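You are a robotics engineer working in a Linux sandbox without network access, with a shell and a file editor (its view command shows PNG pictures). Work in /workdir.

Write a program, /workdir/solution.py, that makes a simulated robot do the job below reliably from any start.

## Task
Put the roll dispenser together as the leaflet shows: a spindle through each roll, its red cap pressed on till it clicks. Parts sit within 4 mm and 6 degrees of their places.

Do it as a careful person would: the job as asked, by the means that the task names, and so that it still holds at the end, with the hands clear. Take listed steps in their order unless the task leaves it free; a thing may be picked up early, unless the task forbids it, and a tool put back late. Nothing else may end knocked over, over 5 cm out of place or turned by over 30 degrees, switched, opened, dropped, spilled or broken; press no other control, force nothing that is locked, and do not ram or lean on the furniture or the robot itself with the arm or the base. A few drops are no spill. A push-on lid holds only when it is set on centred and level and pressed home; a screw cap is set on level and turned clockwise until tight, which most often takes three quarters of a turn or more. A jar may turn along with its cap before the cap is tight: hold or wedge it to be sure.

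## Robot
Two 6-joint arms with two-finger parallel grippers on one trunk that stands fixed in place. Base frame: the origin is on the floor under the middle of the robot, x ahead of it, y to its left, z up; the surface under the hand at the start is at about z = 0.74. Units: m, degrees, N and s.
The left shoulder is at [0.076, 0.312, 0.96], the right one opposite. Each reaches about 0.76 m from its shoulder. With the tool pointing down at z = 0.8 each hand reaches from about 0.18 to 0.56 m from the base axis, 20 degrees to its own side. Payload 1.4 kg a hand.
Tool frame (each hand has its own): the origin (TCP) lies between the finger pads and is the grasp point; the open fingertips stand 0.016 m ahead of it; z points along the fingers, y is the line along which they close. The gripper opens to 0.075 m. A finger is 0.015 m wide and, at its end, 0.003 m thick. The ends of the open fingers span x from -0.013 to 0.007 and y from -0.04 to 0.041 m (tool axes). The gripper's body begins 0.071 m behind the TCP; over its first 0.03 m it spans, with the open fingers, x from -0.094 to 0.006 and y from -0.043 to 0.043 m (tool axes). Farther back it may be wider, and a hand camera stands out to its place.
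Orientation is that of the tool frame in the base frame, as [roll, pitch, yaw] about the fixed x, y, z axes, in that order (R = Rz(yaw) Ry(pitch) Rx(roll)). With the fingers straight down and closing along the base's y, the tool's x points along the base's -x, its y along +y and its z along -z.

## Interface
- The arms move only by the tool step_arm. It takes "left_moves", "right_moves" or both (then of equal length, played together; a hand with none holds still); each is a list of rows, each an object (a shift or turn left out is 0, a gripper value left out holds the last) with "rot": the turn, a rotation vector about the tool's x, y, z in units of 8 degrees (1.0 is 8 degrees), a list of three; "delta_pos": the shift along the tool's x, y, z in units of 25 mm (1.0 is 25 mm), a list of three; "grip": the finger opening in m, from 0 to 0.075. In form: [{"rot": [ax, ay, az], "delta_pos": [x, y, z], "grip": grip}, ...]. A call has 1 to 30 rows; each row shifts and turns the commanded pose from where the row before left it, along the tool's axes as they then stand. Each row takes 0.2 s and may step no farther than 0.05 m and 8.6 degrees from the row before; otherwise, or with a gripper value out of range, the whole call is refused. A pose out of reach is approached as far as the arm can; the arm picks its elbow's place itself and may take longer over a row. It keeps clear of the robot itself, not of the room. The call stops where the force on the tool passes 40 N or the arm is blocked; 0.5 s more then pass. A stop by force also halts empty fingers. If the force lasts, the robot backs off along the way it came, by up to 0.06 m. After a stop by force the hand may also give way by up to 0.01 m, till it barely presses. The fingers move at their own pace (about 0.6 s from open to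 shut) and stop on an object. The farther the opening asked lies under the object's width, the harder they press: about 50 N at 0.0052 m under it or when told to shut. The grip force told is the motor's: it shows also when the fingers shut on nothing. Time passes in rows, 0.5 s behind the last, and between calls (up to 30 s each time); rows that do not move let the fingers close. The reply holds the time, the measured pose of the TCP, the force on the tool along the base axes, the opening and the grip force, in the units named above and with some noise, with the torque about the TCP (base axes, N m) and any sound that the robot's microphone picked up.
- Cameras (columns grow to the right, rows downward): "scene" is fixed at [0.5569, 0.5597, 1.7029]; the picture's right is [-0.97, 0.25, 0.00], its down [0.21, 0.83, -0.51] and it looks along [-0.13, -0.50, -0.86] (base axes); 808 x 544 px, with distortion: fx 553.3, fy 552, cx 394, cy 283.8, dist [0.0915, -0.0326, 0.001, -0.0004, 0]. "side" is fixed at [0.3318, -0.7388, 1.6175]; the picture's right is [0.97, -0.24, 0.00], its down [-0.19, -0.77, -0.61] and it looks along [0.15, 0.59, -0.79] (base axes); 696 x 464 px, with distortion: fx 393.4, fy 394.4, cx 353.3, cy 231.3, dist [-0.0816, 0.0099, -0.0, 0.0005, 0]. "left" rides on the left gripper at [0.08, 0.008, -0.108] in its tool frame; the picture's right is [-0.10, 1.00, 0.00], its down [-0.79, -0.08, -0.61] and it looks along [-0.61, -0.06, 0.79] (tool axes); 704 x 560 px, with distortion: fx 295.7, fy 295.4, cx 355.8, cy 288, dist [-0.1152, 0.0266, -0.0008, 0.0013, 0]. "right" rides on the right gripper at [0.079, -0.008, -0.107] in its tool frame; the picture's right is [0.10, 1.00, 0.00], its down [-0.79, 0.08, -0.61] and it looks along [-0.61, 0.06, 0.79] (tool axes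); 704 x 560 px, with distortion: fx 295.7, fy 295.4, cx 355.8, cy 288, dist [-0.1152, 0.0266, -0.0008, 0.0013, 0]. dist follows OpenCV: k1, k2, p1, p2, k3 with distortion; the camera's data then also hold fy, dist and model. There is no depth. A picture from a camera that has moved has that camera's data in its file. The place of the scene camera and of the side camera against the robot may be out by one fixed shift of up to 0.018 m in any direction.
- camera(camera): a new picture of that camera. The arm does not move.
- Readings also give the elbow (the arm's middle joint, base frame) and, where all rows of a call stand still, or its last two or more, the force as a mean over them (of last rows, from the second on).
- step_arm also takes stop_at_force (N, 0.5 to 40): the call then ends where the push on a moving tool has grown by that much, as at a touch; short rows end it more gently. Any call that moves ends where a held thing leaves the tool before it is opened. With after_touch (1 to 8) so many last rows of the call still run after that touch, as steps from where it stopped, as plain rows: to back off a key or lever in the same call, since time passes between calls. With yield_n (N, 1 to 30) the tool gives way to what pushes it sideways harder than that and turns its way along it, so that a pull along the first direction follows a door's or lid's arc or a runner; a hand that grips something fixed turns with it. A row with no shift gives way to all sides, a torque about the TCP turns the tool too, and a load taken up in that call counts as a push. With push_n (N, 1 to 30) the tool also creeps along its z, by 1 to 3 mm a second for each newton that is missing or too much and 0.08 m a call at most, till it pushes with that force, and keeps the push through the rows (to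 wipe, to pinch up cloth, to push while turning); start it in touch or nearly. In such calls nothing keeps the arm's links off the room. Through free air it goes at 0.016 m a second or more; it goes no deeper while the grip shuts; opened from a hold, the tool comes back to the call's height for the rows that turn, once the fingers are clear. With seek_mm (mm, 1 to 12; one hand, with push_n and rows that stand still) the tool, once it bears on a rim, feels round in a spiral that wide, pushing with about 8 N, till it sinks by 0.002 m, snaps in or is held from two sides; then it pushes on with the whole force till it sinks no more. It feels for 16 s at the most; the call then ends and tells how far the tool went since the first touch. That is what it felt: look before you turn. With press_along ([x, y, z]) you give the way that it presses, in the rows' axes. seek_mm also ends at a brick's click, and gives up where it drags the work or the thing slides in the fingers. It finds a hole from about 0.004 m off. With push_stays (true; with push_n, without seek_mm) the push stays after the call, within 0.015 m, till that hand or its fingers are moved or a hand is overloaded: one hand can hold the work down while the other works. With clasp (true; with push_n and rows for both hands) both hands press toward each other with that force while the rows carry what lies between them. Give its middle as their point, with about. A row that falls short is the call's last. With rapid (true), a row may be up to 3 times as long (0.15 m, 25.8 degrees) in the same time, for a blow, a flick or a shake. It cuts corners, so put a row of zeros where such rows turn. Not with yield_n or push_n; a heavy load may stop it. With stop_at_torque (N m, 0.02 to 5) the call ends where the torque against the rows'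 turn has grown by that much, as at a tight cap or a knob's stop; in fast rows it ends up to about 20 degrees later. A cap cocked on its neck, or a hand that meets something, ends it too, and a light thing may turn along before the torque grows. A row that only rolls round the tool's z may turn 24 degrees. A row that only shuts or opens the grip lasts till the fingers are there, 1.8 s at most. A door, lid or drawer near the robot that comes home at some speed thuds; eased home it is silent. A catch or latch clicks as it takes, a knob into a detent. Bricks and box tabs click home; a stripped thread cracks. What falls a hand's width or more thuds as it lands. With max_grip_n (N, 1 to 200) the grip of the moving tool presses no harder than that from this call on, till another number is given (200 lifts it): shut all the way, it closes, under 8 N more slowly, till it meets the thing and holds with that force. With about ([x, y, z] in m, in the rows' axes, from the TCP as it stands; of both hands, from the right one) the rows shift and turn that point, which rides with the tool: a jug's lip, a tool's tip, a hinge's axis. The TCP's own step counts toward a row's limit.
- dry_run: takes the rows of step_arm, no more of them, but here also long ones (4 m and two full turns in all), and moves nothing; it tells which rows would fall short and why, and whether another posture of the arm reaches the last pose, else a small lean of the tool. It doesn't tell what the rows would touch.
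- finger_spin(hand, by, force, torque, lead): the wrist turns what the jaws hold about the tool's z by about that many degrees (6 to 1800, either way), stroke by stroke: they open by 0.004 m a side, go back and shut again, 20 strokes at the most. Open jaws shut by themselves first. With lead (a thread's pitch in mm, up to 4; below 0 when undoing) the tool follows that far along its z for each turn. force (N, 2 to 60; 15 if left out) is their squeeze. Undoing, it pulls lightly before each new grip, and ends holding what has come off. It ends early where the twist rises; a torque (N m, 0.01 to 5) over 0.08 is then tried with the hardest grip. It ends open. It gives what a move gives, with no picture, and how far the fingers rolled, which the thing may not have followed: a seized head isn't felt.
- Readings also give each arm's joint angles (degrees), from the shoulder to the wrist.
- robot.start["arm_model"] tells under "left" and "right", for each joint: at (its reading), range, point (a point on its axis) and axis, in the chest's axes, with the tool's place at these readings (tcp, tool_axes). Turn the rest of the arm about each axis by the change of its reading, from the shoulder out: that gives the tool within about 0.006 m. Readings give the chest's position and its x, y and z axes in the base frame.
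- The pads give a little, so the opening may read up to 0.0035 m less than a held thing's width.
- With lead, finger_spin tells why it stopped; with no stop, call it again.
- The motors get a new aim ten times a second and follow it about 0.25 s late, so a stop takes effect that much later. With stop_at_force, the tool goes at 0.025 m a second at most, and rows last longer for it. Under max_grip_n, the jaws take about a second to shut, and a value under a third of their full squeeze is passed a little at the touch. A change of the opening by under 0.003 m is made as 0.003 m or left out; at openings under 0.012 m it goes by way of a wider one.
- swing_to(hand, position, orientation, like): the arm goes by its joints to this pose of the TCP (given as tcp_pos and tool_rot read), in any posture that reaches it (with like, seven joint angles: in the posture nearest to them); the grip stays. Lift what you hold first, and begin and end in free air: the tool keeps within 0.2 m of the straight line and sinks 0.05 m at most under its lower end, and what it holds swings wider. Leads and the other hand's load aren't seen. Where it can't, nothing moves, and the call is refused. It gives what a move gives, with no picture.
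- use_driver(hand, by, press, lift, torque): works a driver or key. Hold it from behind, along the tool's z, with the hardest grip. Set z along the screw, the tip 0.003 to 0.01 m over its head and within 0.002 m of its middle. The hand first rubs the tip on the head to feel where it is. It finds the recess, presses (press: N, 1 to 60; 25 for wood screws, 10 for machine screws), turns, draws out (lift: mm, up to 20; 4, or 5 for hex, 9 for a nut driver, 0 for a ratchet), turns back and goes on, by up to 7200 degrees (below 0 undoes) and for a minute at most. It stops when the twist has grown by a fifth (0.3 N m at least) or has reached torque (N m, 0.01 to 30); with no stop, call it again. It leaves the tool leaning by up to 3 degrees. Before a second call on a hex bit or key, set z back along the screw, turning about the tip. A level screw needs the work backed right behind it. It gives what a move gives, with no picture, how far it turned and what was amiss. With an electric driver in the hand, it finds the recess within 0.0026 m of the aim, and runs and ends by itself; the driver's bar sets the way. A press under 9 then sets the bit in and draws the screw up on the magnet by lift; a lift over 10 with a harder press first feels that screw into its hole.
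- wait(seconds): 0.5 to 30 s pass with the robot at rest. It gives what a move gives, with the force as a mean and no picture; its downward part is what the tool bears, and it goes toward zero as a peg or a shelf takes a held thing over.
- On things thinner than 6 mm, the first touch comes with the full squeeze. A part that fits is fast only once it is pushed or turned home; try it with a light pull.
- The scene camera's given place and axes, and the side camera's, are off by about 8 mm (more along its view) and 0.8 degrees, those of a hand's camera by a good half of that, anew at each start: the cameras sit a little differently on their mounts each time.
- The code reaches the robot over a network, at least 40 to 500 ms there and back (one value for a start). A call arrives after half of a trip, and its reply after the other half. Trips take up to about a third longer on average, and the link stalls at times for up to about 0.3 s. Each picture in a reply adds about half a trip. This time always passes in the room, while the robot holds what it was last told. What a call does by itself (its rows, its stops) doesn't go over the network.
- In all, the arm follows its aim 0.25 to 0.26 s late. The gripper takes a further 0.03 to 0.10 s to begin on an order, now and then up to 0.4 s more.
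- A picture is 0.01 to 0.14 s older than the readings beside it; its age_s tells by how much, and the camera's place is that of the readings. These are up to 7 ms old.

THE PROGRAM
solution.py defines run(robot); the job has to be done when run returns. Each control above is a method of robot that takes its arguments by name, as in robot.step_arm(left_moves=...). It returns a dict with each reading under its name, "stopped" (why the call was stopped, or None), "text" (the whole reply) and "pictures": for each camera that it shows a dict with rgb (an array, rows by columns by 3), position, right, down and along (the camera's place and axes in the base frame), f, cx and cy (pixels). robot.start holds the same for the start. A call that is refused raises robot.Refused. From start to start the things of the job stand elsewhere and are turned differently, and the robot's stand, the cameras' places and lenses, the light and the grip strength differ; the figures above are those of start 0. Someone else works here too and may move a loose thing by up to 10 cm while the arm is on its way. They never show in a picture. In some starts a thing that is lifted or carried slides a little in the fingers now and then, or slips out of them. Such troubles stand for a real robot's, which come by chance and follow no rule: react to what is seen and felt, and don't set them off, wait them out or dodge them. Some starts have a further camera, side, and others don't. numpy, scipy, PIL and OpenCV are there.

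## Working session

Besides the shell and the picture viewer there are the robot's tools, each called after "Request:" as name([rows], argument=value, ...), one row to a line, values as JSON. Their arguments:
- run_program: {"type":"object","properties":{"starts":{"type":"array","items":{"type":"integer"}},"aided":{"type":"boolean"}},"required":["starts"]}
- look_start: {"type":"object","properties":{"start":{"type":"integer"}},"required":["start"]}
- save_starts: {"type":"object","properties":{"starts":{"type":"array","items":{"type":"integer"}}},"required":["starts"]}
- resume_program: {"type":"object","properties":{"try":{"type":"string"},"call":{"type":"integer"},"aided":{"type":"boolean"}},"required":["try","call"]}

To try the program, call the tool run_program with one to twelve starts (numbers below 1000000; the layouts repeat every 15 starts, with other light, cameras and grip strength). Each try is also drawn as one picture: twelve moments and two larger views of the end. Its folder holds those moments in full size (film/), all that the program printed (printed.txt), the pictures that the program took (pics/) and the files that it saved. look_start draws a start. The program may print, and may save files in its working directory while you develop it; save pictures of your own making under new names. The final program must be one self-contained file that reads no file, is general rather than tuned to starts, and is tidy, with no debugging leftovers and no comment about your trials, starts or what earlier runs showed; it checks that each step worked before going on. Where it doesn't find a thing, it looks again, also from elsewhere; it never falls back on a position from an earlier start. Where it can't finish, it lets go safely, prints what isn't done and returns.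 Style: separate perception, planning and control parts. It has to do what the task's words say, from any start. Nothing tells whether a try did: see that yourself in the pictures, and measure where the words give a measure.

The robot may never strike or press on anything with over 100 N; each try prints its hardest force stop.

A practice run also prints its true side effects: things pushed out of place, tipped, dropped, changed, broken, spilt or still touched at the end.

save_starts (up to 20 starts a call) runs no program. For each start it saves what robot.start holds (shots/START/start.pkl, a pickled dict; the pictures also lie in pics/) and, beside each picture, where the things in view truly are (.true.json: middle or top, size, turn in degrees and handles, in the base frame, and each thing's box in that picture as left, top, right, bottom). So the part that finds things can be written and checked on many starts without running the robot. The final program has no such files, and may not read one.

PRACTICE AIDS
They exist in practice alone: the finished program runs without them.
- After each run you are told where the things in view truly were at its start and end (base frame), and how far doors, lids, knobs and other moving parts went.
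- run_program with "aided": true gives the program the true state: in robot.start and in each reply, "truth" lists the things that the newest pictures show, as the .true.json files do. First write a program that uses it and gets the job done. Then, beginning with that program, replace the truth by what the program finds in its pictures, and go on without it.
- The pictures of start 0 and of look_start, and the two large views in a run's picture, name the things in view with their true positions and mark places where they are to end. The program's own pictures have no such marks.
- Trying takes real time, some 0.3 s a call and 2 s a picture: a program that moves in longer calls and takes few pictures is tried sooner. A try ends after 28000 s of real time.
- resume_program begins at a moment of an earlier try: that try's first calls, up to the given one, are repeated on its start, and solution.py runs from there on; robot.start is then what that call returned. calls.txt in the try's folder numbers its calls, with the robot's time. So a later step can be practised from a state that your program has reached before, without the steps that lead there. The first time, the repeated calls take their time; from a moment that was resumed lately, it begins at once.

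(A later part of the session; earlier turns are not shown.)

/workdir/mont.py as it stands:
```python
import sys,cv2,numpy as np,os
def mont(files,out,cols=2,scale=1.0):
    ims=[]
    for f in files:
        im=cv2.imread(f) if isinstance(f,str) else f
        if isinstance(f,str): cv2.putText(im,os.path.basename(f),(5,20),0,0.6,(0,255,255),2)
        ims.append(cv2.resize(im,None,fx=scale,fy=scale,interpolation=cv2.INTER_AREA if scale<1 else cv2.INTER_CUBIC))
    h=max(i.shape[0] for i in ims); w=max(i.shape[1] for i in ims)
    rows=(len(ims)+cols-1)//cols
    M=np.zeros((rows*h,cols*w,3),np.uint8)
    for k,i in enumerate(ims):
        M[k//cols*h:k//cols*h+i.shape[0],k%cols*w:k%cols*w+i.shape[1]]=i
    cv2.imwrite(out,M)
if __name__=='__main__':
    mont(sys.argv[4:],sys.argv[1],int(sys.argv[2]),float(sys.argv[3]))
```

```bash
cd /workdir; cat src/d_belief.py src/i_arms.py src/x_dev.py src/y_drop.py
```

```text
# ======================================================================================
# Perception: the estimate of where everything is
# ======================================================================================
ROLLS = ('green roll', 'white roll', 'brown roll')
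SPINDLES = ('spindle 1', 'spindle 2', 'spindle 3')
CAPS = ('cap 1', 'cap 2', 'cap 3')
PARTS = (*ROLLS, 'bar', *SPINDLES, *CAPS)
THINGS = ('leaflet', 'frame', 'rest', *PARTS)
FIXED_CAMERAS = ('scene', 'side')
ARM_SLACK = spread(0.9, 0.13)


def make_shapes():
    return {'frame': frame_shape(), 'rest': rest_shape(), 'bar': bar_shape(), 'leaflet': leaflet_shape(),
            **dict(zip(ROLLS, map(roll_shape, (GREEN, PALE, BROWN)))),
            **dict.fromkeys(SPINDLES, spindle_shape()), **dict.fromkeys(CAPS, cap_shape())}


def stance(name):
    """How a thing lies on the table, as its pose over the origin."""
    if name in SPINDLES:
        return pose((0, 0, TABLE + 0.010), turn(EY * -1.8 * DEG))
    return pose((0, 0, TABLE + (0.022 if name in ROLLS else 0.0137 if name in CAPS else 0.011 if name == 'bar' else 0)))


def lying(shift, yaw):
    """Covariance of a thing on the table whose place (mm) and turn (degrees) are uncertain."""
    return spread((shift, shift, 0.4), (0.15, 0.15, yaw))


def tumbled(T):
    """Covariance of a long thing that may lie aslant on other things."""
    axes = np.kron(np.diag((1, 0)), np.eye(3)) + np.kron(np.diag((0, 1)), levelled(T)[:3, :3])
    return axes @ spread((12, 12, 14), (20, 10, 6)) @ axes.T


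def grip_play(local, shift, angle):
    """Covariance of a held thing that may have slid and turned about the grasp point."""
    carry = twist_carry(local[:3, 3])
    return carry @ spread(shift, angle) @ carry.T


class Belief:
    """A tree of uncertain poses with one joint covariance (an iterated Kalman filter).

    Each arm has a shoulder, offsets of its joints' readings, some slack at the tool, which is
    forgotten as the arm moves, and a camera. A thing hangs on the table, a hand or another thing.
    """

    def __init__(self):
        names = [f'{part} {hand}' for hand in HANDS for part in ('shoulder', 'joints', 'camera')]
        names += [*HANDS, *THINGS, *(f'camera {name}' for name in FIXED_CAMERAS)]
        self.slot = {name: slice(6 * k, 6 * k + 6) for k, name in enumerate(names)}
        self.cov = np.zeros((6 * len(names),) * 2)
        self.parent, self.local, self.read_joints, self.lost_at = {}, {}, {}, {}
        self.table_top, self.mouth_votes, self.fallen = None, dict.fromkeys(CAPS, 0.0), {}
        self.opening = dict.fromkeys(HANDS, OPEN)
        self.shapes = make_shapes()
        for hand in HANDS:
            self.put(f'shoulder {hand}', None, pose(shoulder(hand)), spread(3, 0.4))
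            self.put(f'joints {hand}', f'shoulder {hand}', np.zeros(6), np.eye(6) * (2.2 * DEG) ** 2)
            self.put(hand, f'joints {hand}', np.eye(4), ARM_SLACK)

    def put(self, name, parent, local, cov):
        """Sets a pose anew, with its covariance in the parent's axes."""
        slot = self.slot[name]
        self.parent[name], self.local[name] = parent, local
        self.cov[slot], self.cov[:, slot] = 0, 0
        self.cov[slot, slot] = cov

    def snapshot(self):
        return dict(self.parent), dict(self.local), self.cov.copy()

    def restore(self, snapshot):
        self.parent, self.local, self.cov = (part.copy() for part in snapshot)

    def loosen(self, name, cov):
        self.cov[self.slot[name], self.slot[name]] += cov

    def forget(self, name):
        """What hangs on a forgotten thing is known again once that is found."""
        if self.knows(name):
            self.lost_at[name] = self.pose(name)[:3, 3]
        self.parent.pop(name, None)
        self.mouth_votes[name] = 0.0

    def let_fall(self, name):
        """Notes where a part fell; till it is grasped again, it may lie anyhow."""
        self.forget(name)
        if name in PARTS and name in self.lost_at:
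            self.fallen[name] = self.lost_at[name]

    def play(self, name, wide):
        """How far a thing may have crept since it was last seen or, if wide, have been nudged."""
        if self.parent[name] is None:
            return lying(12 if name == 'frame' else 8, 5) if wide else spread((0.2, 0.2, 0.05), (0.02, 0.02, 0.08))
        if self.parent[name] in HANDS:
            shift, angle = ((7, 0.5, 5), (1.5, 7, 1)) if wide else ((0.4, 0.1, 0.4), (0.1, 0.4, 0.1))
            return grip_play(self.local[name], shift, angle)
        if wide:
            return spread((5, 0.5, 0.5), 0.3) if name in (*ROLLS, 'bar') else spread((10, 2, 2), 1.0)
        return spread((0.5, 0.1, 0.1), 0.05)

    def grasped(self, name, hand):
        """The closing jaws centre a thing between them and square it to their faces."""
        T = self.relative(name, hand)[0]
        self.fallen.pop(name, None)
        if name != 'frame':
            along, across = unit(T[:3, 0] * (1, 0, 1)), EY if T[1, 1] > 0 else -EY
            T = pose(T[:3, 3] * (1, 0, 1), np.c_[along, across, np.cross(along, across)])
        self.put(name, hand, T, grip_play(T, (1.5, 0.5, 1.5), (0.7, 1.0, 0.5)))

    def laid_down(self, name):
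        T = self.pose(name)
        self.put(name, None, flat_pose(*T[:2, 3], 0, heading(T)) @ stance(name), lying(3, 2))

    def seated(self, names, cradle):
        """The one of these things that sits on a cradle's axis, or None."""
        for name in names:
            if self.parent.get(name) == 'frame':
                off_axis = norm(self.local[name][1:3, 3] - (CRADLES[cradle], AXIS_HEIGHT))
                if off_axis < (0.006 if name in ROLLS else 0.025):
                    return name
        return None

    def is_in_a_wall(self, name):
        """A roll has little play along its cradle: where it seems to have gone farther, the frame has moved."""
        return name in ROLLS and self.parent[name] == 'frame' and abs(self.local[name][0, 3]) > 6.5 * MM

    def load(self, hand):
        """The thing that the hand carries, or None."""
        return next(iter(self.children(hand)), None)

    def knows(self, name):
        return name is None or name in self.parent and self.knows(self.parent[name])

    def known(self):
        return [name for name in THINGS if self.knows(name)]

    def children(self, name):
        return [child for child in self.known() if self.parent[child] == name]

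    def set_reading(self, hand, tool):
        """Takes the tool's pose as the motors tell it."""
        q = solve_joints(shifted(tool, -shoulder(hand)))
        way = norm((q - self.read_joints.get(hand, q)) * (1, 1, 1, 0.5, 0.5, 0.2))
        self.read_joints[hand] = q
        if way > 0.1 * DEG:
            kept, slot = 0.9 * np.exp(-way / 0.25), self.slot[hand]
            self.local[hand] = nudged(np.eye(4), kept * twist_between(np.eye(4), self.local[hand]))
            self.cov[slot] *= kept
            self.cov[:, slot] *= kept
            self.loosen(hand, (1 - kept ** 2) * ARM_SLACK)
            self.loosen(f'joints {hand}', np.eye(6) * min(way, 0.5) * (0.04 * DEG) ** 2)

    def joints(self, hand):
        return self.read_joints[hand] + self.local[f'joints {hand}']

    def step(self, name):
        """A pose in its parent's frame, and the twist of it that each of its six states gives."""
        if not name.startswith('joints'):
            return self.local[name], np.eye(6)
        T, points, axes = chain(self.joints(name.split()[1]))
        return T, np.vstack([np.cross(axes, T[:3, 3] - points).T, axes.T])

    def pose(self, name):
        return np.eye(4) if name is None else self.pose(self.parent[name]) @ self.step(name)[0]

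    def locate(self, name):
        """A pose in the base frame, and its twist as a linear function of the state."""
        if name is None:
            return np.eye(4), np.zeros((6, len(self.cov)))
        outer, J = self.locate(self.parent[name])
        local, own = self.step(name)
        T = outer @ local
        J = twist_carry(T[:3, 3] - outer[:3, 3]) @ J
        J[:, self.slot[name]] += twist_turn(outer[:3, :3]) @ own
        return T, J

    def relative(self, name, base):
        """The same, seen from another pose of the tree."""
        (T, J), (B, K) = self.locate(name), self.locate(base)
        return inverse(B) @ T, twist_turn(B[:3, :3].T) @ (J - twist_carry(T[:3, 3] - B[:3, 3]) @ K)

    def expected(self, name, base):
        T, H = self.relative(name, base)
        return T, H @ self.cov @ H.T

    def surprise(self, name, camera, sighting):
        """Squared Mahalanobis distance of a sighting from what is expected."""
        T, cov = self.expected(name, camera)
        miss = sighting.weights @ twist_between(T, sighting.pose) + sighting.rest
        return miss @ np.linalg.solve(sighting.weights @ cov @ sighting.weights.T + np.eye(6), miss)

    def learn(self, name, camera, sighting):
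        before, change = dict(self.local), np.zeros(len(self.cov))
        for _ in range(3):
            T, H = self.relative(name, camera)
            H = sighting.weights @ H
            miss = sighting.weights @ twist_between(T, sighting.pose) + sighting.rest
            gain = np.linalg.solve(H @ self.cov @ H.T + np.eye(6), H @ self.cov).T
            change = gain @ (miss + H @ change)
            for key, value in before.items():
                step = change[self.slot[key]]
                self.local[key] = value + step if value.ndim == 1 else nudged(value, step)
        self.cov -= gain @ H @ self.cov
        self.cov = (self.cov + self.cov.T) / 2

    # ---- the arms as they truly stand ----
    def joints_for(self, hand, tools):
        """True joint angles that bring the tool to these poses, and the room that they leave."""
        tools = np.asarray(tools)
        q = solve_joints(inverse(self.pose(f'shoulder {hand}')) @ tools @ inverse(self.local[hand]))
        room = np.minimum(joint_room(q - self.local[f'joints {hand}']), (q[..., 2] - ELBOW_KINK - 10 * DEG) / 2)
        return q, np.minimum(room, (mount_gap(tools) - 5 * MM) * 0.4 * DEG / MM)

    def tool_at(self, hand, q):
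        return self.pose(f'shoulder {hand}') @ chain(q)[0] @ self.local[hand]

    def balls(self, hand, q):
        return apply(self.pose(f'shoulder {hand}'), arm_balls(chain(q)[1]))

    def gripper(self, hand):
        return gripper_shape(round(self.opening[hand] / MM))


# ======================================================================================
# Control
# ======================================================================================
class Trouble(Exception):
    """A step didn't work; the message says what was seen or felt."""


class Crowded(Trouble):
    """The robot kept a hand short of its aim, as it does to keep the arms apart."""


Push = namedtuple('Push', 'force point')
NO_PUSH = Push(np.zeros(3), np.zeros(3))
TOOL_POINTS = ((0, 0, 0), (0.05, 0, 0), (0, 0.05, 0))


def lead_for(push, q):
    """The angles by which the motors have to lead the joints for the tool to exert a push."""
    T, points, axes = chain(q)
    return np.cross(axes, apply(T, push.point) - points) @ push.force / JOINT_STIFFNESS


def within_limits(q):
    return np.clip(q, JOINT_LOW + (0, 0, ELBOW_KINK, 0, 0, 0), JOINT_HIGH)


class Arms:
    """Moves the tools to where they truly are to be, and keeps the belief's readings fresh.

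    The joints are springs: to bear a load, each motor's aim has to lead its joint by some angle.
    """
    ROW_TIME, ROW_TURN, ROW_SHIFT = 0.2, 8 * DEG, 0.025

    def __init__(self, robot, belief):
        self.robot, self.belief = robot, belief
        self.push, self.clicks = dict.fromkeys(HANDS, NO_PUSH), 0
        self.take(robot.start)
        self.aim = dict(belief.read_joints)

    def take(self, reply):
        self.reply = reply
        self.clicks += any(word in str(reply.get('heard')) for word in ('snap', 'click'))
        for hand in HANDS:
            self.belief.set_reading(hand, self.reading(hand))
            self.belief.opening[hand] = reply[f'{hand}_width']

    def reading(self, hand):
        R = Rotation.from_euler('xyz', self.reply[f'{hand}_tool_rot'], degrees=True).as_matrix()
        return pose(self.reply[f'{hand}_tcp_pos'], R)

    def spare_lead(self, hand):
        """The lead beyond what the hand's push takes, which friction and unknown loads take up."""
        q = self.belief.read_joints[hand]
        return self.aim[hand] - q - lead_for(self.push[hand], q)

    def aims(self, hand, joints, speed, ease=False):
        """The motors' aims, row by row, that go through these true joint angles; with ease they shed the spare lead."""
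        way = np.vstack([self.belief.joints(hand), *joints]) - self.belief.local[f'joints {hand}']
        way = np.vstack([way[0], *(joint_line(a, b, 2 * DEG) for a, b in zip(way, way[1:]))])
        spare = np.outer(np.linspace(1, 1 - ease, len(way)), self.spare_lead(hand))
        way += [lead_for(self.push[hand], q) for q in way] + spare
        way[1:] = within_limits(way[1:])
        poses = [chain(q)[0] for q in way]
        twists = np.array([twist_between(a, b) for a, b in zip(poses, poses[1:])])
        turns = np.maximum(norm(twists[:, 3:], axis=1), 0.9 * np.abs(np.diff(way, axis=0)).max(1))
        shares = np.maximum(norm(twists[:, :3], axis=1) / (speed * self.ROW_TIME),
                            turns / (self.ROW_TURN * min(1, speed / 0.15)))
        clock = np.r_[0, np.cumsum(shares + 1e-9)]
        ticks = np.linspace(0, clock[-1], int(clock[-1]) + 2)[1:]
        return list(np.transpose([np.interp(ticks, clock, q) for q in way.T]))

    def rows(self, hand, aims):
        poses = [chain(q)[0] for q in [self.aim[hand], *aims]]
        steps = [inverse(a) @ b for a, b in zip(poses, poses[1:])]
        return [{'rot': list(turn_vector(step[:3, :3]) / self.ROW_TURN),
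                 'delta_pos': list(step[:3, 3] / self.ROW_SHIFT)} for step in steps]

    def play(self, aims, grips=None, **options):
        """Moves the hands through rows of aims of one length; returns the trouble that cut this short, if any."""
        for first in range(0, len(next(iter(aims.values()))), 30):
            moves = {f'{hand}_moves': self.rows(hand, own[first:first + 30]) for hand, own in aims.items()}
            for hand, opening in (grips or {}).items():
                moves[f'{hand}_moves'][0]['grip'] = opening
            try:
                self.take(self.robot.step_arm(**moves, **options))
            except self.robot.Refused as refusal:
                raise Trouble(f'a move was refused: {refusal}') from None
            stopped = self.reply['stopped']
            short = [hand for hand in aims if f'{hand} hand out of reach' in self.reply['text']]
            if stopped:
                self.push.update(dict.fromkeys(aims, NO_PUSH))
                self.take(self.robot.wait(seconds=1))
            for hand, own in aims.items():
                q = self.belief.read_joints[hand]
                self.aim[hand] = q + lead_for(self.push[hand], q) if stopped or hand in short else own[:first + 30][-1]
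            self.check_loads()
            if stopped or short:
                return Trouble(f'a move was {stopped}') if stopped else Crowded(f'the {short[0]} hand was kept short')
        return None

    def check_loads(self):
        for hand in HANDS:
            load = self.belief.load(hand)
            if load and self.belief.opening[hand] < 0.6 * HOLDS[load].width:
                self.belief.let_fall(load)
                raise Trouble(f'the {load} is no longer in the {hand} hand')

    def joints_for(self, hand, tools):
        joints, room = self.belief.joints_for(hand, tools)
        if np.min(room) < min(self.belief.joints_for(hand, self.belief.pose(hand))[1], 0) - 1.5 * DEG:
            raise Trouble(f'the {hand} hand cannot reach there')
        return joints

    def way_to(self, hand, tool, opening=None):
        return plan_way(self.belief, hand, self.joints_for(hand, tool), max(self.belief.opening[hand], opening or 0))

    def travel(self, hand, way, opening=None, speed=0.19):
        """Goes through the air along a planned way."""
        empty = not self.belief.load(hand)
        trouble = self.play({hand: self.aims(hand, way, speed, empty)}, None if opening is None else {hand: opening})
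        if trouble and self.miss(hand, self.belief.tool_at(hand, way[-1])) > 0.025:
            raise trouble
        if empty and np.abs(self.spare_lead(hand)).max() > 1.2 * DEG:
            self.aim[hand] = self.belief.read_joints[hand]

    def line(self, hand, *tools, speed=0.08, ease=False):
        """Goes along straight lines through the poses."""
        corners = [self.belief.pose(hand), *tools]
        poses = [T for a, b in zip(corners, corners[1:]) for T in line_of_poses(a, b, 0.01)]
        trouble = self.play({hand: self.aims(hand, self.joints_for(hand, poses), speed, ease)})
        if trouble and not (isinstance(trouble, Crowded) and self.miss(hand, tools[-1]) < 3 * MM):
            raise trouble

    def miss(self, hand, tool, points=TOOL_POINTS):
        """How far the worst of these points of the tool's frame is from where the pose would have it."""
        return norm(apply(self.belief.pose(hand), points) - apply(tool, points), axis=1).max()

    def settle(self, hand, tool, tolerance=1.5 * MM, points=TOOL_POINTS[:1]):
        """Works off what the soft joints fall short by."""
        for _ in range(3):
            if self.miss(hand, tool, points) > tolerance:
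                self.line(hand, tool)

    def aim_for(self, hand, push):
        q = self.belief.read_joints[hand]
        return within_limits(q + self.spare_lead(hand) + lead_for(push, q))

    def can_keep(self, pushes):
        """Whether the aims stay so near to the tools that the robot doesn't take the arms for blocked."""
        return all(norm((chain(self.aim_for(hand, push))[0] - chain(self.belief.read_joints[hand])[0])[:3, 3]) < 0.092
                   for hand, push in pushes.items())

    def have_room(self, pushes):
        """Whether the joints' ranges allow for the leads that the pushes take."""
        aims = np.array([q + lead_for(pushes[hand], q) for hand, q in self.belief.read_joints.items()])
        return np.abs(aims - within_limits(aims)).max() < 3 * DEG

    def exert(self, pushes, sharply=False):
        """Changes the hands' pushes (forces in the base frame, at points of the tools) without moving them."""
        goals = {hand: self.aim_for(hand, push) for hand, push in pushes.items()}
        count = int(max(norm(goals[hand] - self.aim[hand]) for hand in goals) / ((23 if sharply else 2.5) * DEG)) + 1
        self.push.update(pushes)
        aims = {hand: list(np.linspace(self.aim[hand], goals[hand], count + 1)[1:]) for hand in goals}
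        return self.play(aims, rapid=sharply)

    def grip(self, hand, opening, force=200):
        self.play({hand: [self.aim[hand]]}, {hand: opening}, max_grip_n=force)
        return self.belief.opening[hand]
import pickle, time, os, traceback
np.set_printoptions(precision=1, suppress=True, linewidth=200)
TW = np.array([MM]*3+[DEG]*3)
KIND={'dispenser frame':['frame'],'spindle rest':['rest'],'food bag refill':['green roll'],'cling film refill':['white roll'],'baking paper refill':['brown roll'],'guide bar':['bar'],'spindle':list(SPINDLES),'end cap':list(CAPS)}
TRACE = open('trace.txt', 'w')
def say(*a):
    print(*a, file=TRACE, flush=True)
class Recorder:
    def __init__(self, robot):
        self.robot, self.start, self.Refused, self.calls = robot, robot.start, robot.Refused, 0
        self.file = open('log.pkl', 'wb'); pickle.dump(('start', {}, robot.start), self.file); self.truth = robot.start.get('truth')
    def __getattr__(self, name):
        def call(**kw):
            r = getattr(self.robot, name)(**kw); self.calls += 1
            pickle.dump((name, kw, r), self.file); self.file.flush()
            if name == 'camera': self.truth = r.get('truth')
            return r
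        return call
def short(n): return n.replace('spindle ', 's').replace(' roll', '').replace('ap ', '')
def compare(B, TR, names=THINGS):
    out = []
    for n in names:
        if not B.knows(n): out.append(short(n)+':-'); continue
        T = B.pose(n); c = [t for t in TR or [] if n in KIND.get(t['name'], []) and 'centre' in t]
        if not c: out.append('%s:(%d,%d,%d/%d)' % (short(n), *(T[:3, 3]/MM).round(), round(heading(T)/DEG))); continue
        t = min(c, key=lambda t: norm(t['centre'][:2]-T[:2, 3])); yaw = t['yaw']-(90 if n in SPINDLES+CAPS else 0)
        d = (apply(T, (0, 0, .029 if n == 'frame' else .012 if n == 'rest' else 0))-t['centre'])/MM
        out.append('%s:%d,%d,%d/%d' % (short(n), *d.round(), round(wrap(heading(T)/DEG-yaw, 180 if n in ROLLS+('bar', 'rest') else 360))))
    return ' '.join(out)
def stack():
    return [f.name for f in traceback.extract_stack() if f.filename.endswith('solution.py') or f.filename == '<string>']
class DevArms(Arms):
    drop = None   # rows of carrying left till the load is let fall
    def play(self, aims, grips=None, **options):
        try:
            hand = next(iter(aims)); load = self.belief.load(hand)
            if self.drop is not None and load and load != 'frame' and len(aims) == 1 and not grips and not norm(self.push[hand].force):
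                own = aims[hand]
                if self.drop >= len(own): self.drop -= len(own)
                else:
                    k = self.drop; self.drop = None
                    if k > 27: super().play({hand: own[:k - 5]}); own = own[k - 5:]; k = 5
                    rows = self.rows(hand, own[:k + 2]); rows[k]['grip'] = min(OPEN, self.belief.opening[hand] + 0.016)
                    self.take(self.robot.step_arm(**{hand + '_moves': rows})); self.aim[hand] = self.belief.read_joints[hand]
                    self.take(self.robot.wait(seconds=0.5))
                    say('DROP', load, 'at', (self.belief.pose(load)[:3, 3] / MM).round())
                    self.belief.opening[hand] = 0.0
                    self.check_loads()
            return super().play(aims, grips, **options)
        finally:
            r, B = self.reply, self.belief
            for h in aims:
                load = B.load(h); rel = ''
                if load and load != 'frame' and B.knows('frame'):
                    T = B.relative(load, 'frame')[0]
                    if norm(T[:3, 3]) < 0.32:
                        rel = 'on frame %s %s' % (apply(T, (-.133, 0, 0) if load in SPINDLES else (-.09, 0, 0) if load not in CAPS else (0, 0, 0))/MM, apply(T, (.111, 0, 0))/MM if load in SPINDLES else apply(T, (.09, 0, 0))/MM if load not in CAPS else T[:3, 0]/DEG)
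                say('  %d t%.0f %s %s n%d at%s F%s w%.1f lead%s push%.0f' % (self.robot.calls, r['time'], '>'.join([f.name for f in traceback.extract_stack()][-4:-1]), h[0].upper(), len(aims[h]), (B.pose(h)[:3, 3]/MM).round().astype(int), np.round(r[h+'_wrist_force']).astype(int), r[h+'_width']/MM, np.round(self.spare_lead(h)/DEG).astype(int), norm(self.push[h].force)), rel, r['stopped'] or '', r.get('heard') or '')
class DevJob(Job):
    def __init__(self, robot):
        super().__init__(Recorder(robot))
        self.arms = DevArms(self.robot, self.belief)
        self.steps_run = 0
    def state(self):
        return ({k: v for k, v in self.belief.__dict__.items() if k != 'shapes'}, {k: v for k, v in self.eyes.__dict__.items() if k != 'belief'},
                {'aim': self.arms.aim, 'push': {h: tuple(p) for h, p in self.arms.push.items()}}, {k: v for k, v in self.__dict__.items() if k not in ('robot', 'belief', 'eyes', 'arms') and not callable(v)})
    def load(self, path):
        b, e, a, j = pickle.load(open(path, 'rb')); self.belief.__dict__.update(b); self.eyes.__dict__.update(e); self.arms.aim = a['aim']; self.__dict__.update(j)
        self.begin = lambda: None
    def look(self, camera, wanted=()):
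        picture = self.robot.camera(camera=camera)['pictures'][camera]
        pickle.dump(self.state()+(wanted,), open('pre%d.pkl' % self.robot.calls, 'wb'))
        before, t = set(self.belief.known()), time.process_time()
        seen = self.eyes.see(camera, picture, self.arms.reading(camera) if camera in HANDS else None, wanted)
        B = self.belief; lost = [n for n in before if not B.knows(n)]
        say('%d LOOK %s by %s %.1fs' % (self.robot.calls, camera, traceback.extract_stack()[-2].name, time.process_time()-t), compare(B, self.robot.truth, [n for n in THINGS if n in seen and n != 'leaflet']),
            *(['MISSED', n] for n in wanted if n not in seen), *(['LOST', n] for n in lost))
        return seen
    def attempt(self, work, *a):
        try:
            work(*a); return True
        except Exception as trouble:
            say('TROUBLE', repr(trouble), [f.name for f in traceback.extract_tb(trouble.__traceback__)]); print('Setback', repr(trouble), 'call', self.robot.calls)
            if not isinstance(trouble, Trouble): say(traceback.format_exc())
            self.troubles = getattr(self, 'troubles', 0) + 1
            if self.troubles > MOST_TROUBLES: raise Enough(str(trouble))
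            return False
def traced(name):
    def method(self, *a, **k):
        pickle.dump(self.state(), open('step%d.pkl' % self.robot.calls, 'wb'))
        say('==== %s%s after call %d t%.0f' % (name, a, self.robot.calls, self.arms.reply['time']))
        return getattr(Job, name)(self, *a, **k)
    return method
for _name in ('look_for_fallen', 'place_frame', 'seat_roll', 'adjust', 'fit_spindle', 'fit_cap', 'fit_bar', 'inspect'):
    setattr(DevJob, _name, traced(_name))
RESUME, MOST_TROUBLES = None, 9
class Enough(Exception): pass
def run(robot):
    job = DevJob(robot)
    if RESUME: job.load(RESUME)
    try: job.run()
    except Exception: traceback.print_exc(limit=-5); say(traceback.format_exc())
    say('END', job.robot.calls, compare(job.belief, job.robot.truth))
    for n in job.belief.children('frame'): say('   ', n, job.belief.local[n][:3, 3]/MM)
def _lift(self, hand, name, height=0.06):
    if not hasattr(self, 'plan_drops'):
        seed = int(self.robot.start['pictures']['scene']['f'] * 10)
        self.rng = np.random.default_rng(seed)
        self.plan_drops = [ROLLS[self.rng.integers(3)], SPINDLES[self.rng.integers(3)], CAPS[self.rng.integers(3)], 'bar']
        if self.rng.random() < 0.5: self.plan_drops.append(ROLLS[self.rng.integers(3)])
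    if name in self.plan_drops:
        self.plan_drops.remove(name); self.arms.drop = int(self.rng.integers(1, 22))
    Job.lift(self, hand, name, height)
DevJob.lift = _lift
MOST_TROUBLES = 14
```

```bash
cd /workdir; cat src/e_view.py; cat rl.py; cat t24.py; cat ed.py
```

```text
# ======================================================================================
# Perception: fitting a shape to a picture
# ======================================================================================
# A fitted pose with its weights and what is left of its error; how many edge points were sought, the parts of them
# that matched and that have the right colour, the evidence in all, the part of the shape in view, and the match at
# the edges that run across its length.
Sighting = namedtuple('Sighting', 'pose weights rest count matched coloured evidence share ends')


class View:
    """One picture: its lens, maps of how well each pixel suits each colour, and where the robot hides it."""

    def __init__(self, picture, table_tone=None):
        self.focus = np.array([picture['f'], picture.get('fy', picture['f'])])
        self.centre = np.array([picture['cx'], picture['cy']])
        self.distortion = np.r_[picture.get('dist', []), np.zeros(5)][:5]
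        rgb = cv2.GaussianBlur(picture['rgb'].astype(np.float32), (0, 0), 0.7)
        self.size = np.array(rgb.shape[1::-1])
        self.red = rgb[..., 0]
        self.contrast = rgb - 0.6 * rgb.mean(2, keepdims=True)
        red, green, blue = np.log(cv2.GaussianBlur(rgb, (0, 0), 0.7) + 4).transpose(2, 0, 1)
        tones = np.dstack([red - blue, red + blue - 2 * green, (red + green + blue) / 3])
        self.table_tone = self.find_table(tones, table_tone)
        warm, pink, light = (tones - self.table_tone.astype(np.float32)).transpose(2, 0, 1)
        plain = ramp(warm, 0.05, 0.16) * ramp(warm, 0.75, 0.5) * ramp(np.abs(pink), 0.45, 0.25)
        self.colours = np.array([
            plain * ramp(light, -0.3, 0.1),
            plain * ramp(light, -0.9, -0.5),
            plain,
            ramp(light, -0.35, -0.7) * ramp(np.abs(pink), 0.5, 0.3) * ramp(warm, 0.9, 0.6) * ramp(warm, 0, 0.1),
            ramp(pink, 0.25, 0.55) * ramp(warm, 0.4, 0.7),
            ramp(pink, -0.5, -0.9) * ramp(warm + pink, 0.1, -0.3),
            ramp(warm, 0.5, 0.75) * ramp(pink, 0.35, 0.15) * ramp(warm + pink, 0.2, 0.45),
            ramp(warm, 0.16, 0.08) * ramp(np.abs(pink), 0.16, 0.08) * ramp(light, -0.8, -0.5)])
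        self.open = np.pad(np.ones(self.size[::-1] - 8, np.uint8), 4)

    @staticmethod
    def find_table(tones, guess):
        """The table is the bluest large surface."""
        tones = tones[::4, ::4].reshape(-1, 3)
        tones = tones[tones[:, 2] > 3.7]
        tone = np.median(tones[tones[:, 0] <= np.percentile(tones[:, 0], 12)], 0) if guess is None else guess
        for _ in range(3):
            near = norm(tones[:, :2] - tone[:2], axis=1) < 0.07
            if near.mean() > 0.04:
                tone = np.median(tones[near], 0)
        return tone

    def project(self, points):
        """Pixels of points in the camera's frame; far outside the picture for what the lens can't see."""
        flat = points[..., :2] / np.maximum(points[..., 2:], 1e-3)
        x, y = flat[..., :1], flat[..., 1:]
        k1, k2, p1, p2, k3 = self.distortion
        r2 = np.minimum(x * x + y * y, 3.0)
        bent = flat * (1 + r2 * (k1 + r2 * (k2 + r2 * k3)) + 2 * (p1 * y + p2 * x)) + r2 * (p2, p1)
        return bent * self.focus + self.centre

    def cover(self, points, margin=3):
        """Marks the convex hull of the points as hidden."""
        points = points[points[:, 2] > 0.02]
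        if len(points) > 2:
            hull = cv2.convexHull(np.clip(self.project(points), -3000, 3000).astype(np.int32))
            cv2.fillConvexPoly(self.open, hull, 0)
            cv2.polylines(self.open, [hull], True, 0, 2 * margin + 1)

    def index(self, pixels):
        pixels = np.clip(pixels + 0.5, 0, self.size - 1).astype(np.int32)
        return pixels[..., 1], pixels[..., 0]

    def shows(self, pixels):
        return self.open[self.index(pixels)] > 0

    def suits(self, pixels, colour):
        return self.colours[(colour, *self.index(pixels))]

    def redness(self, pixels):
        return self.red[self.index(pixels)] + 1

    def sample(self, pixels):
        pixels = pixels.astype(np.float32)
        return cv2.remap(self.contrast, pixels, None, cv2.INTER_LINEAR, borderMode=cv2.BORDER_REPLICATE)


class Fitter:
    """Finds the pose, in the camera's frame, that lays a shape's edges on those of a picture."""

    def __init__(self, view, shape, others=()):
        self.view, self.shape, self.others = view, shape, others
        self.random, self.whole = np.random.default_rng(0), 1

    def in_plain_view(self, points):
        plain = self.view.shows(self.view.project(points))
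        for shape, other in self.others:
            back = inverse(other)
            plain &= ~shape.hides(apply(back, points), back[:3, 3], 2 * MM)
        return plain

    def shows_patch(self, T, number):
        points, colour = self.shape.patches[number]
        pixels = self.view.project(apply(T, points))
        return (self.view.suits(pixels, colour) * self.view.shows(pixels)).mean() > 0.4

    def visible(self, T):
        """The edges that neither point at the camera nor lie behind other things."""
        eye = inverse(T)[:3, 3]
        edges = self.shape.outline(eye)
        keep = norm(np.cross(edges.tangent, unit(edges.point - eye)), axis=1) > 0.3
        self.whole = keep.sum()
        for shape, other in self.others:
            back = inverse(other)
            keep[keep] = ~shape.hides(apply(back @ T, edges.point[keep]), back[:3, 3], 0.0)
        return subset(edges, keep & (apply(T, edges.point)[:, 2] > 0.03))

    def laid(self, edges, T):
        """Pixels, outward normals, the pixels' change with a twist, and pixels to a metre."""
        points = apply(T, edges.point)
        pixels = self.view.project(points)
        lens = (self.view.project(points[:, None] + 1e-5 * np.eye(3)) - pixels[:, None]).transpose(0, 2, 1) / 1e-5
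        along = unit(np.einsum('nij,nj->ni', lens, edges.tangent @ T[:3, :3].T))
        normals = along[:, ::-1] * (-1, 1)
        facing = np.einsum('ni,nij,nj->n', normals, lens, edges.outward @ T[:3, :3].T)
        J = np.concatenate([lens, np.cross((points - T[:3, 3])[:, None], lens)], 2)
        return pixels, normals * np.where(facing < 0, -1, 1)[:, None], J, self.view.focus[0] / points[:, 2]

    def scatter(self, T, cov):
        """Tries many poses drawn from the prior, in ever narrower rounds, by the colours along the outline.

        Points that alone pin down some way of moving, as at the end of a long thing, weigh the more.
        """
        view, edges = self.view, self.visible(T)
        edges = subset(edges, (np.abs(view.project(apply(T, edges.point)) - view.centre) < view.size * 0.6).all(1))
        rim = edges.outward.any(1)
        edges = subset(edges, np.argsort(self.random.random(len(rim)) * np.where(rim, 1, 3))[:180])
        if len(edges.point) < 8:
            return T
        rim = edges.outward.any(1)
        values, vectors = np.linalg.eigh(cov)
        root = vectors * np.sqrt(np.maximum(values, 0))
        centre, width = np.zeros(6), 1.3
        for _ in range(6):
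            pixels, normals, J, scale = self.laid(edges, nudged(T, root @ centre))
            across = np.einsum('ni,nik->nk', normals, J @ root)
            blur = width * np.percentile(norm(across, axis=1), 80)
            if blur < 0.9:
                break
            weight = (across @ np.linalg.inv(across.T @ across + 30 * np.eye(6)) * across).sum(1)
            weight = 0.6 * weight / weight.sum() + 0.4 / len(weight)
            draws = self.random.normal(size=(1500 if blur > 6 else 500, 6)) * width
            tried = pixels + (draws @ (J @ root).reshape(-1, 6).T).reshape(len(draws), -1, 2)
            step = normals * np.clip(np.minimum(blur / 2, 4 * MM * scale), 2, 8)[:, None]
            gain = rim * (view.suits(tried - step, edges.colour) - view.suits(tried + step, edges.colour))
            if blur < 8:
                jump = np.abs(view.sample(tried + 1.2 * normals) - view.sample(tried - 1.2 * normals)).sum(2)
                gain = gain + 0.6 * jump / (jump + 15)
            score = (gain * view.shows(tried)) @ weight - 0.002 * ((centre + draws) ** 2).sum(1)
            best = np.argsort(-score)[:8]
            best = best[norm((tried[best] - tried[best[0]]).mean(1), axis=1) < blur / 2]
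            centre, width = centre + draws[best].mean(0), width * 0.42
        return nudged(T, root @ centre)

    def find_edges(self, edges, pixels, normals, reach):
        """How far along each normal the likeliest edge lies, and how clear it is."""
        offsets = np.arange(-reach - 1, reach + 1.01, 0.5)
        line = pixels[:, None] + normals[:, None] * offsets[:, None]
        aside = (normals[:, ::-1] * (1, -1))[:, None]
        profile = sum(self.view.sample(line + k * aside) for k in (-1, 0, 1)) / 3
        slope = norm(profile[:, 2:] - profile[:, :-2], axis=2)
        middle, line, offsets = slope[:, 1:-1], line[:, 2:-2], offsets[2:-2]
        colour, step = edges.colour[:, None], 2 * normals[:, None]
        sides = self.view.suits(line - step, colour) - self.view.suits(line + step, colour)
        score = middle / (middle + 4) * (1 + 0.7 * sides * edges.outward.any(1)[:, None])
        peaks = (middle >= slope[:, 2:]) & (middle > slope[:, :-2]) & (middle > 1.8)
        score *= np.exp(-(offsets / reach) ** 2) * peaks
        rows, best = np.arange(len(pixels)), score.argmax(1)
        a, b, c = (slope[rows, best + k] for k in range(3))
        fraction = 0.25 * (a - c) / np.minimum(a - 2 * b + c, -1e-6)
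        return offsets[best] + fraction, (score.max(1) > 0) * np.minimum(b / 6, 1)

    def fit(self, expected, cov, floor=spread(0.25, 0.1)):
        """The sighting nearest to the expected pose, or None where too little of the shape is in view."""
        cov = cov + spread(0.3, 0.15)
        T, stiffness = self.scatter(expected, cov), np.linalg.inv(cov)
        for turn_number, reach in enumerate((4, 3, 2, 2)):
            if turn_number % 2 == 0:
                edges = self.visible(T)
                edges = subset(edges, self.view.shows(self.view.project(apply(T, edges.point))))
                if len(edges.point) < 10:
                    return None
            pixels, normals, J, scale = self.laid(edges, T)
            J = np.einsum('ni,nik->nk', normals, J)
            offsets, clear = self.find_edges(edges, pixels, normals, reach)
            noise = 0.5 * np.sqrt(max(1.0, clear.sum() / 50))
            step, strayed = np.zeros(6), twist_between(expected, T)
            for _ in range(5):
                weight = clear / (1 + ((offsets - J @ step) / (0.35 * reach)) ** 2) ** 2 / noise ** 2
                step = np.linalg.solve(J.T * weight @ J + stiffness, J.T * weight @ offsets - stiffness @ strayed)
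            T = nudged(T, step)
        misses, rim = offsets - J @ step, edges.outward.any(1)
        swell = rim * np.hypot(0.3, 0.25 * MM * scale)
        packed = np.linalg.qr(np.c_[J, swell, misses] * np.sqrt(weight)[:, None], mode='r')[:6]
        A, bias, rest = packed[:, :6], packed[:, 6], packed[:, 7]
        whiten = np.linalg.inv(np.linalg.cholesky(np.eye(6) + np.outer(bias, bias) + A @ floor @ A.T))
        hits = (clear > 0) & (np.abs(misses) < 1.1)
        inside = self.view.suits(pixels - 2.5 * normals, edges.colour)[rim]
        ends = hits[rim & (np.abs(J[:, :3] @ T[:3, 0]) > 0.35 * scale)]
        return Sighting(T, whiten @ A, whiten @ rest, len(hits), hits.mean(), inside.mean() if rim.any() else 0.0,
                        (clear * hits).sum() - 0.6 * (~hits).sum(), len(hits) / self.whole,
                        ends.mean() if len(ends) >= 8 else 1.0)


# replay a look: rl.py run call [who] ; draws before/after
from dev import *
run,call=sys.argv[1],int(sys.argv[2]); who=sys.argv[3].split(',') if len(sys.argv)>3 else True
d=glob.glob(f'runs/{run}*')[0]
def entry(d,call):
    f=open(d+'/log.pkl','rb')
    for k in range(call+1): e=pickle.load(f)
    return e
name,kw,r=entry(d,call); cam=kw['camera']; p=r['pictures'][cam]
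B,E=load_state(f'{d}/pre{call}.pkl'); wanted=pickle.load(open(f'{d}/pre{call}.pkl','rb'))[-1]
chatty(E,who)
t=time.time(); seen=E.see(cam,p,None,wanted); print(seen,'%.1f'%(time.time()-t))
for n in B.children('frame'): print(n,B.local[n][:3,3]/MM)
cv2.imwrite('v/a.png',drawn(B,E,cam,p,z=float(os.environ.get('Z',1.6))))
# replays a sample of looks with the present code and compares the seen sets and errors with the trace
from dev import *
import re,resource
tot=0;t0=time.time()
for run in sys.argv[2:]:
    d=glob.glob(f'runs/{run}*')[0]; old={}
    for l in open(d+'/trace.txt'):
        m=re.match(r'(\d+) LOOK \w+ by \w+ [\d.]+s (.*)',l)
        if m: old[int(m[1])]=set(re.findall(r'(\w+):[-\d(]',m[2]))
    f=open(d+'/log.pkl','rb'); k=-1; n=0
    while 1:
        try: name,kw,r=pickle.load(f); k+=1
        except Exception: break
        if k not in old: continue
        n+=1
        if n%int(sys.argv[1]): continue
        B,E=load_state(f'{d}/pre{k}.pkl'); wanted=pickle.load(open(f'{d}/pre{k}.pkl','rb'))[-1]; before={x:B.pose(x) for x in B.known()}
        t=time.time(); seen=E.see(kw['camera'],r['pictures'][kw['camera']],None,wanted); tot+=1
        sh=lambda n:n.replace('spindle ','s').replace(' roll','').replace('ap ','')
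        new={sh(x) for x in seen if x!='leaflet'}; lost=[x for x in before if not B.knows(x)]
        moved=['%s %.0f'%(sh(x),norm(B.pose(x)[:3,3]-T[:3,3])/MM) for x,T in before.items() if B.knows(x) and x!='leaflet' and k>20 and norm(B.pose(x)[:3,3]-T[:3,3])>5*MM]
        if new!=old[k] or lost or moved: print(run,k,kw['camera'],'+',new-old[k] or '','-',old[k]-new or '','lost',lost or '',moved or '','%.1fs'%(time.time()-t))
print(tot,'looks',(time.time()-t0)/tot,'rss MB',resource.getrusage(0).ru_maxrss/1000)
def sub(f,a,b,n=1):
    f='/workdir/src/'+f if '/' not in f else f
    s=open(f).read(); assert s.count(a)>=1,(f,a); open(f,'w').write(s.replace(a,b) if n==0 else s.replace(a,b,n))
def between(f,a,b,new):
    f='/workdir/src/'+f if '/' not in f else f
    s=open(f).read(); i=s.index(a); j=s.index(b,i) if b else len(s); open(f,'w').write(s[:i]+new+s[j:])
```

```bash
cd /workdir; awk '/==== fit_cap.* 258/{p=1} p{print; n++} n>24{exit}' runs/020_start80/trace.txt | cut -c1-220; cat dev.py | head -60
```

```text
==== fit_cap() after call 258 t495
  259 t500 approach>go>travel L n7 at[583 135 808] F[5 0 0] w44.8 lead[ 0  0  0 -1  0  0] push0   
260 LOOK left by approach 3.9s frame:9,-3,2/0 rest:5,-7,0/0 white:9,-2,1/0 brown:9,-2,1/0 bar:4,-10,0/0 s3:10,-4,2/-1 c1:13,-5,0/-1 c2:11,-2,0/0 c3:10,-4,0/-1
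  261 t506 take>close_in>line L n3 at[585 111 785] F[-5  0  0] w44.8 lead[ 0  0 -1  1  0  0] push0   
  262 t507 take>close_in>line L n3 at[584  94 766] F[ 3  5 11] w44.8 lead[ 0  0  1 -2  0  0] push0   
  263 t508 close_in>settle>line L n1 at[583  93 765] F[-2  9 17] w44.8 lead[-1  1  1 -3  0  0] push0   
  264 t509 close_in>settle>line L n1 at[582  93 764] F[-1 11 23] w44.8 lead[-1  2  0 -3  0 -1] push0   
  265 t510 close_in>settle>line L n1 at[582  93 763] F[-1 13 25] w44.8 lead[-1  1  1 -4  0 -2] push0   
  266 t511 take>close_in>grip L n1 at[574  93 762] F[-4 13 25] w27.6 lead[-1  2  1 -6  1 -2] push0   
  267 t513 fetch>lift>line L n5 at[590 121 787] F[ 1  0 -1] w27.6 lead[ 0  0 -2  2  0 -1] push0   
  268 t514 approach>go>travel R n2 at[ 267 -278  841] F[-1  0  0] w44.8 lead[0 0 0 0 0 0] push0   
269 LOOK right by approach 1.4s frame:9,-4,2/0 green:9,-4,1/-1 white:9,-3,1/0 brown:9,-2,1/0 s1:9,-2,2/0 s2:9,-2,2/0 s3:10,-4,2/-1
  270 t517 hold_knob>close_in>line R n3 at[ 263 -262  809] F[-1  0  2] w44.8 lead[ 0  0  0 -1  0  0] push0   
  271 t519 hold_knob>close_in>line R n3 at[ 260 -248  782] F[ 0 -1  2] w44.8 lead[ 0  0  0 -1  0 -1] push0   
  272 t520 hold_knob>close_in>grip R n1 at[ 261 -248  782] F[ 0  1 -1] w26.8 lead[ 0  0  0 -1  0  0] push0   
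  273 t523 press_cap>go>travel L n11 at[332  33 821] F[-2  2  1] w27.6 lead[0 0 0 0 0 0] push0 on frame [-148.9  -39.3   69.4] [57.3 -0.6 -0.2]  
  274 t525 fit_cap>press_cap>line L n4 at[328  37 787] F[-1  0  2] w27.6 lead[0 0 0 0 0 0] push0 on frame [-151.7  -44.1   35.7] [57.3 -0.1 -0.2]  
275 LOOK left by press_cap 3.3s bar:4,-10,0/0 c1:20,-10,7/10 ['LOST', 'leaflet']
  276 t530 fit_cap>press_cap>line L n2 at[328  39 781] F[-2  1  0] w27.4 lead[ 0  0  0  0  0 -1] push0 on frame [-145.8  -44.8   36.3] [57.3  0.5  0.5]  
  277 t531 settle_load>settle>line L n1 at[330  39 781] F[0 0 0] w27.4 lead[0 0 0 0 0 0] push0 on frame [-146.1  -43.9   35.4] [57.3 -0.2  0. ]  
  278 t532 press_cap>push_on>line L n4 at[326  29 778] F[-1  5  1] w27.4 lead[ 0  0  0 -1 -1  0] push0 on frame [-135.3  -44.4   33. ] [57.3  0.1 -1.5]  
  279 t534 push_on>feel_for>line L n5 at[327  29 777] F[ 2  1 -1] w27.4 lead[ 0  0  0 -1 -1  0] push0 on frame [-135.5  -44.4   31.6] [57.3  0.2 -1.8]  
  280 t537 push_on>feel_for>line L n8 at[327  29 777] F[ 3  0 -2] w27.4 lead[ 0 -1  1 -1 -1  0] push0 on frame [-135.2  -44.2   31.5] [57.3  0.2 -1.9]  
  281 t538 press_cap>push_on>exert L n2 at[326  27 777] F[ 3  6 -2] w27.4 lead[ 0  0  0 -1 -1  0] push4 on frame [-134.   -44.2   31.9] [57.3  0.2 -1.6]  
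  281 t538 press_cap>push_on>exert R n2 at[ 260 -248  782] F[-2 -5  4] w26.8 lead[ 0  0  0 -1  0 -1] push4   
import pickle,json,glob,time,sys,os
for f in sorted(glob.glob('/workdir/src/[a-w]_*.py')): exec(compile(open(f).read(),f,'exec'))
from mont import mont
np.set_printoptions(precision=2,suppress=True,linewidth=190)
def truth(start):
    T={}
    for f in glob.glob(f'/workdir/shots/{start}/pics/*.true.json'):
        for t in json.load(open(f))['things']:
            if 'centre' in t: T[(t['name'],tuple(t['centre']))]=t
    return [T[k] for k in sorted(T)]
def start_of(s): return pickle.load(open(f'/workdir/shots/{s}/start.pkl','rb'))
TW=np.array([MM]*3+[DEG]*3)
KIND={'dispenser frame':['frame'],'spindle rest':['rest'],'food bag refill':['green roll'],'cling film refill':['white roll'],'baking paper refill':['brown roll'],'guide bar':['bar'],'spindle':list(SPINDLES),'end cap':list(CAPS)}
def read_pose(r,h): return pose(r[h+'_tcp_pos'],Rotation.from_euler('xyz',r[h+'_tool_rot'],degrees=True).as_matrix())
def compare(B,TR):
    out=[]
    for n in THINGS:
        if not B.knows(n): out.append(n+':-'); continue
        T=B.pose(n); c=[t for t in TR if n in KIND.get(t['name'],[])]
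        if not c: out.append('%s:(%.3f %.3f %.0f)'%(n,T[0,3],T[1,3],heading(T)/DEG)); continue
        t=min(c,key=lambda t:norm(t['centre'][:2]-T[:2,3])); yaw=t['yaw']-(90 if n in SPINDLES+CAPS else 0)
        out.append('%s:%d/%d'%(n.replace('spindle ','s').replace(' roll','').replace('ap ',''),norm(t['centre'][:2]-T[:2,3])/MM,wrap(heading(T)/DEG-yaw,180 if n in ROLLS+('bar','rest') else 360)))
    return ' '.join(out)
def drawn(B,E,name,p,z=1,things=None,gain=1):
    v=View(p,E.table_tone.get(name)); cam='camera '+name; E.cover_robot(v,cam); im=np.clip(p['rgb'][:,:,::-1]*float(gain),0,255).astype(np.uint8); e=cv2.morphologyEx(v.open,cv2.MORPH_GRADIENT,np.ones((2,2),np.uint8))>0; im[e]=(0,200,200)
    im=cv2.resize(im,None,fx=z,fy=z,interpolation=cv2.INTER_CUBIC)
    for n in things or B.known():
        F=E.fitter(n,v,cam); T=B.relative(n,cam)[0]; ed=F.visible(T); u=v.project(apply(T,ed.point))
        for a,b in zip(u[v.shows(u)],ed.outward.any(1)[v.shows(u)]): cv2.circle(im,tuple(((a+.5)*z*16-8).astype(int).tolist()),10,(255,0,255) if b else (0,0,255),-1,shift=4)
    return im
def fresh(st,verbose=False):
    B=Belief(); E=Eyes(B)
    if verbose: chatty(E,verbose)
    for h in HANDS: B.set_reading(h,read_pose(st,h)); B.opening[h]=st[h+'_width']
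    return B,E
def load_log(path):
    f=open(path if path.endswith('.pkl') else glob.glob(f'/workdir/runs/{path}*')[0]+'/log.pkl','rb'); L=[]
    while 1:
        try: L.append(pickle.load(f))
        except EOFError: return L
def load_state(path):
    B=Belief(); E=Eyes(B); b,e=pickle.load(open(path,'rb'))[:2]; B.__dict__.update(b); E.__dict__.update(e); return B,E

def chatty(E,who=True):
    fitter=E.fitter
    def wrapped(t,view,cam,shape=None):
        F=fitter(t,view,cam,shape); fit=F.fit
        def f(*a):
            s=fit(*a)
            if who is True or t in who: print('   ',t,cam[7:],'sd%.1f'%(np.sqrt(np.trace(a[1][:3,:3]))/MM),None if s is None else '%d m%.2f c%.2f e%.0f sh%.2f'%s[3:8], '' if s is None else 'surp %.1f'%E.belief.surprise(t,cam,s), '' if s is None else (E.belief.pose(cam)@s.pose)[:3,3]/MM, '' if s is None else round(heading(E.belief.pose(cam)@s.pose)/DEG))
            return s
        F.fit=f; return F
    E.fitter=wrapped
```

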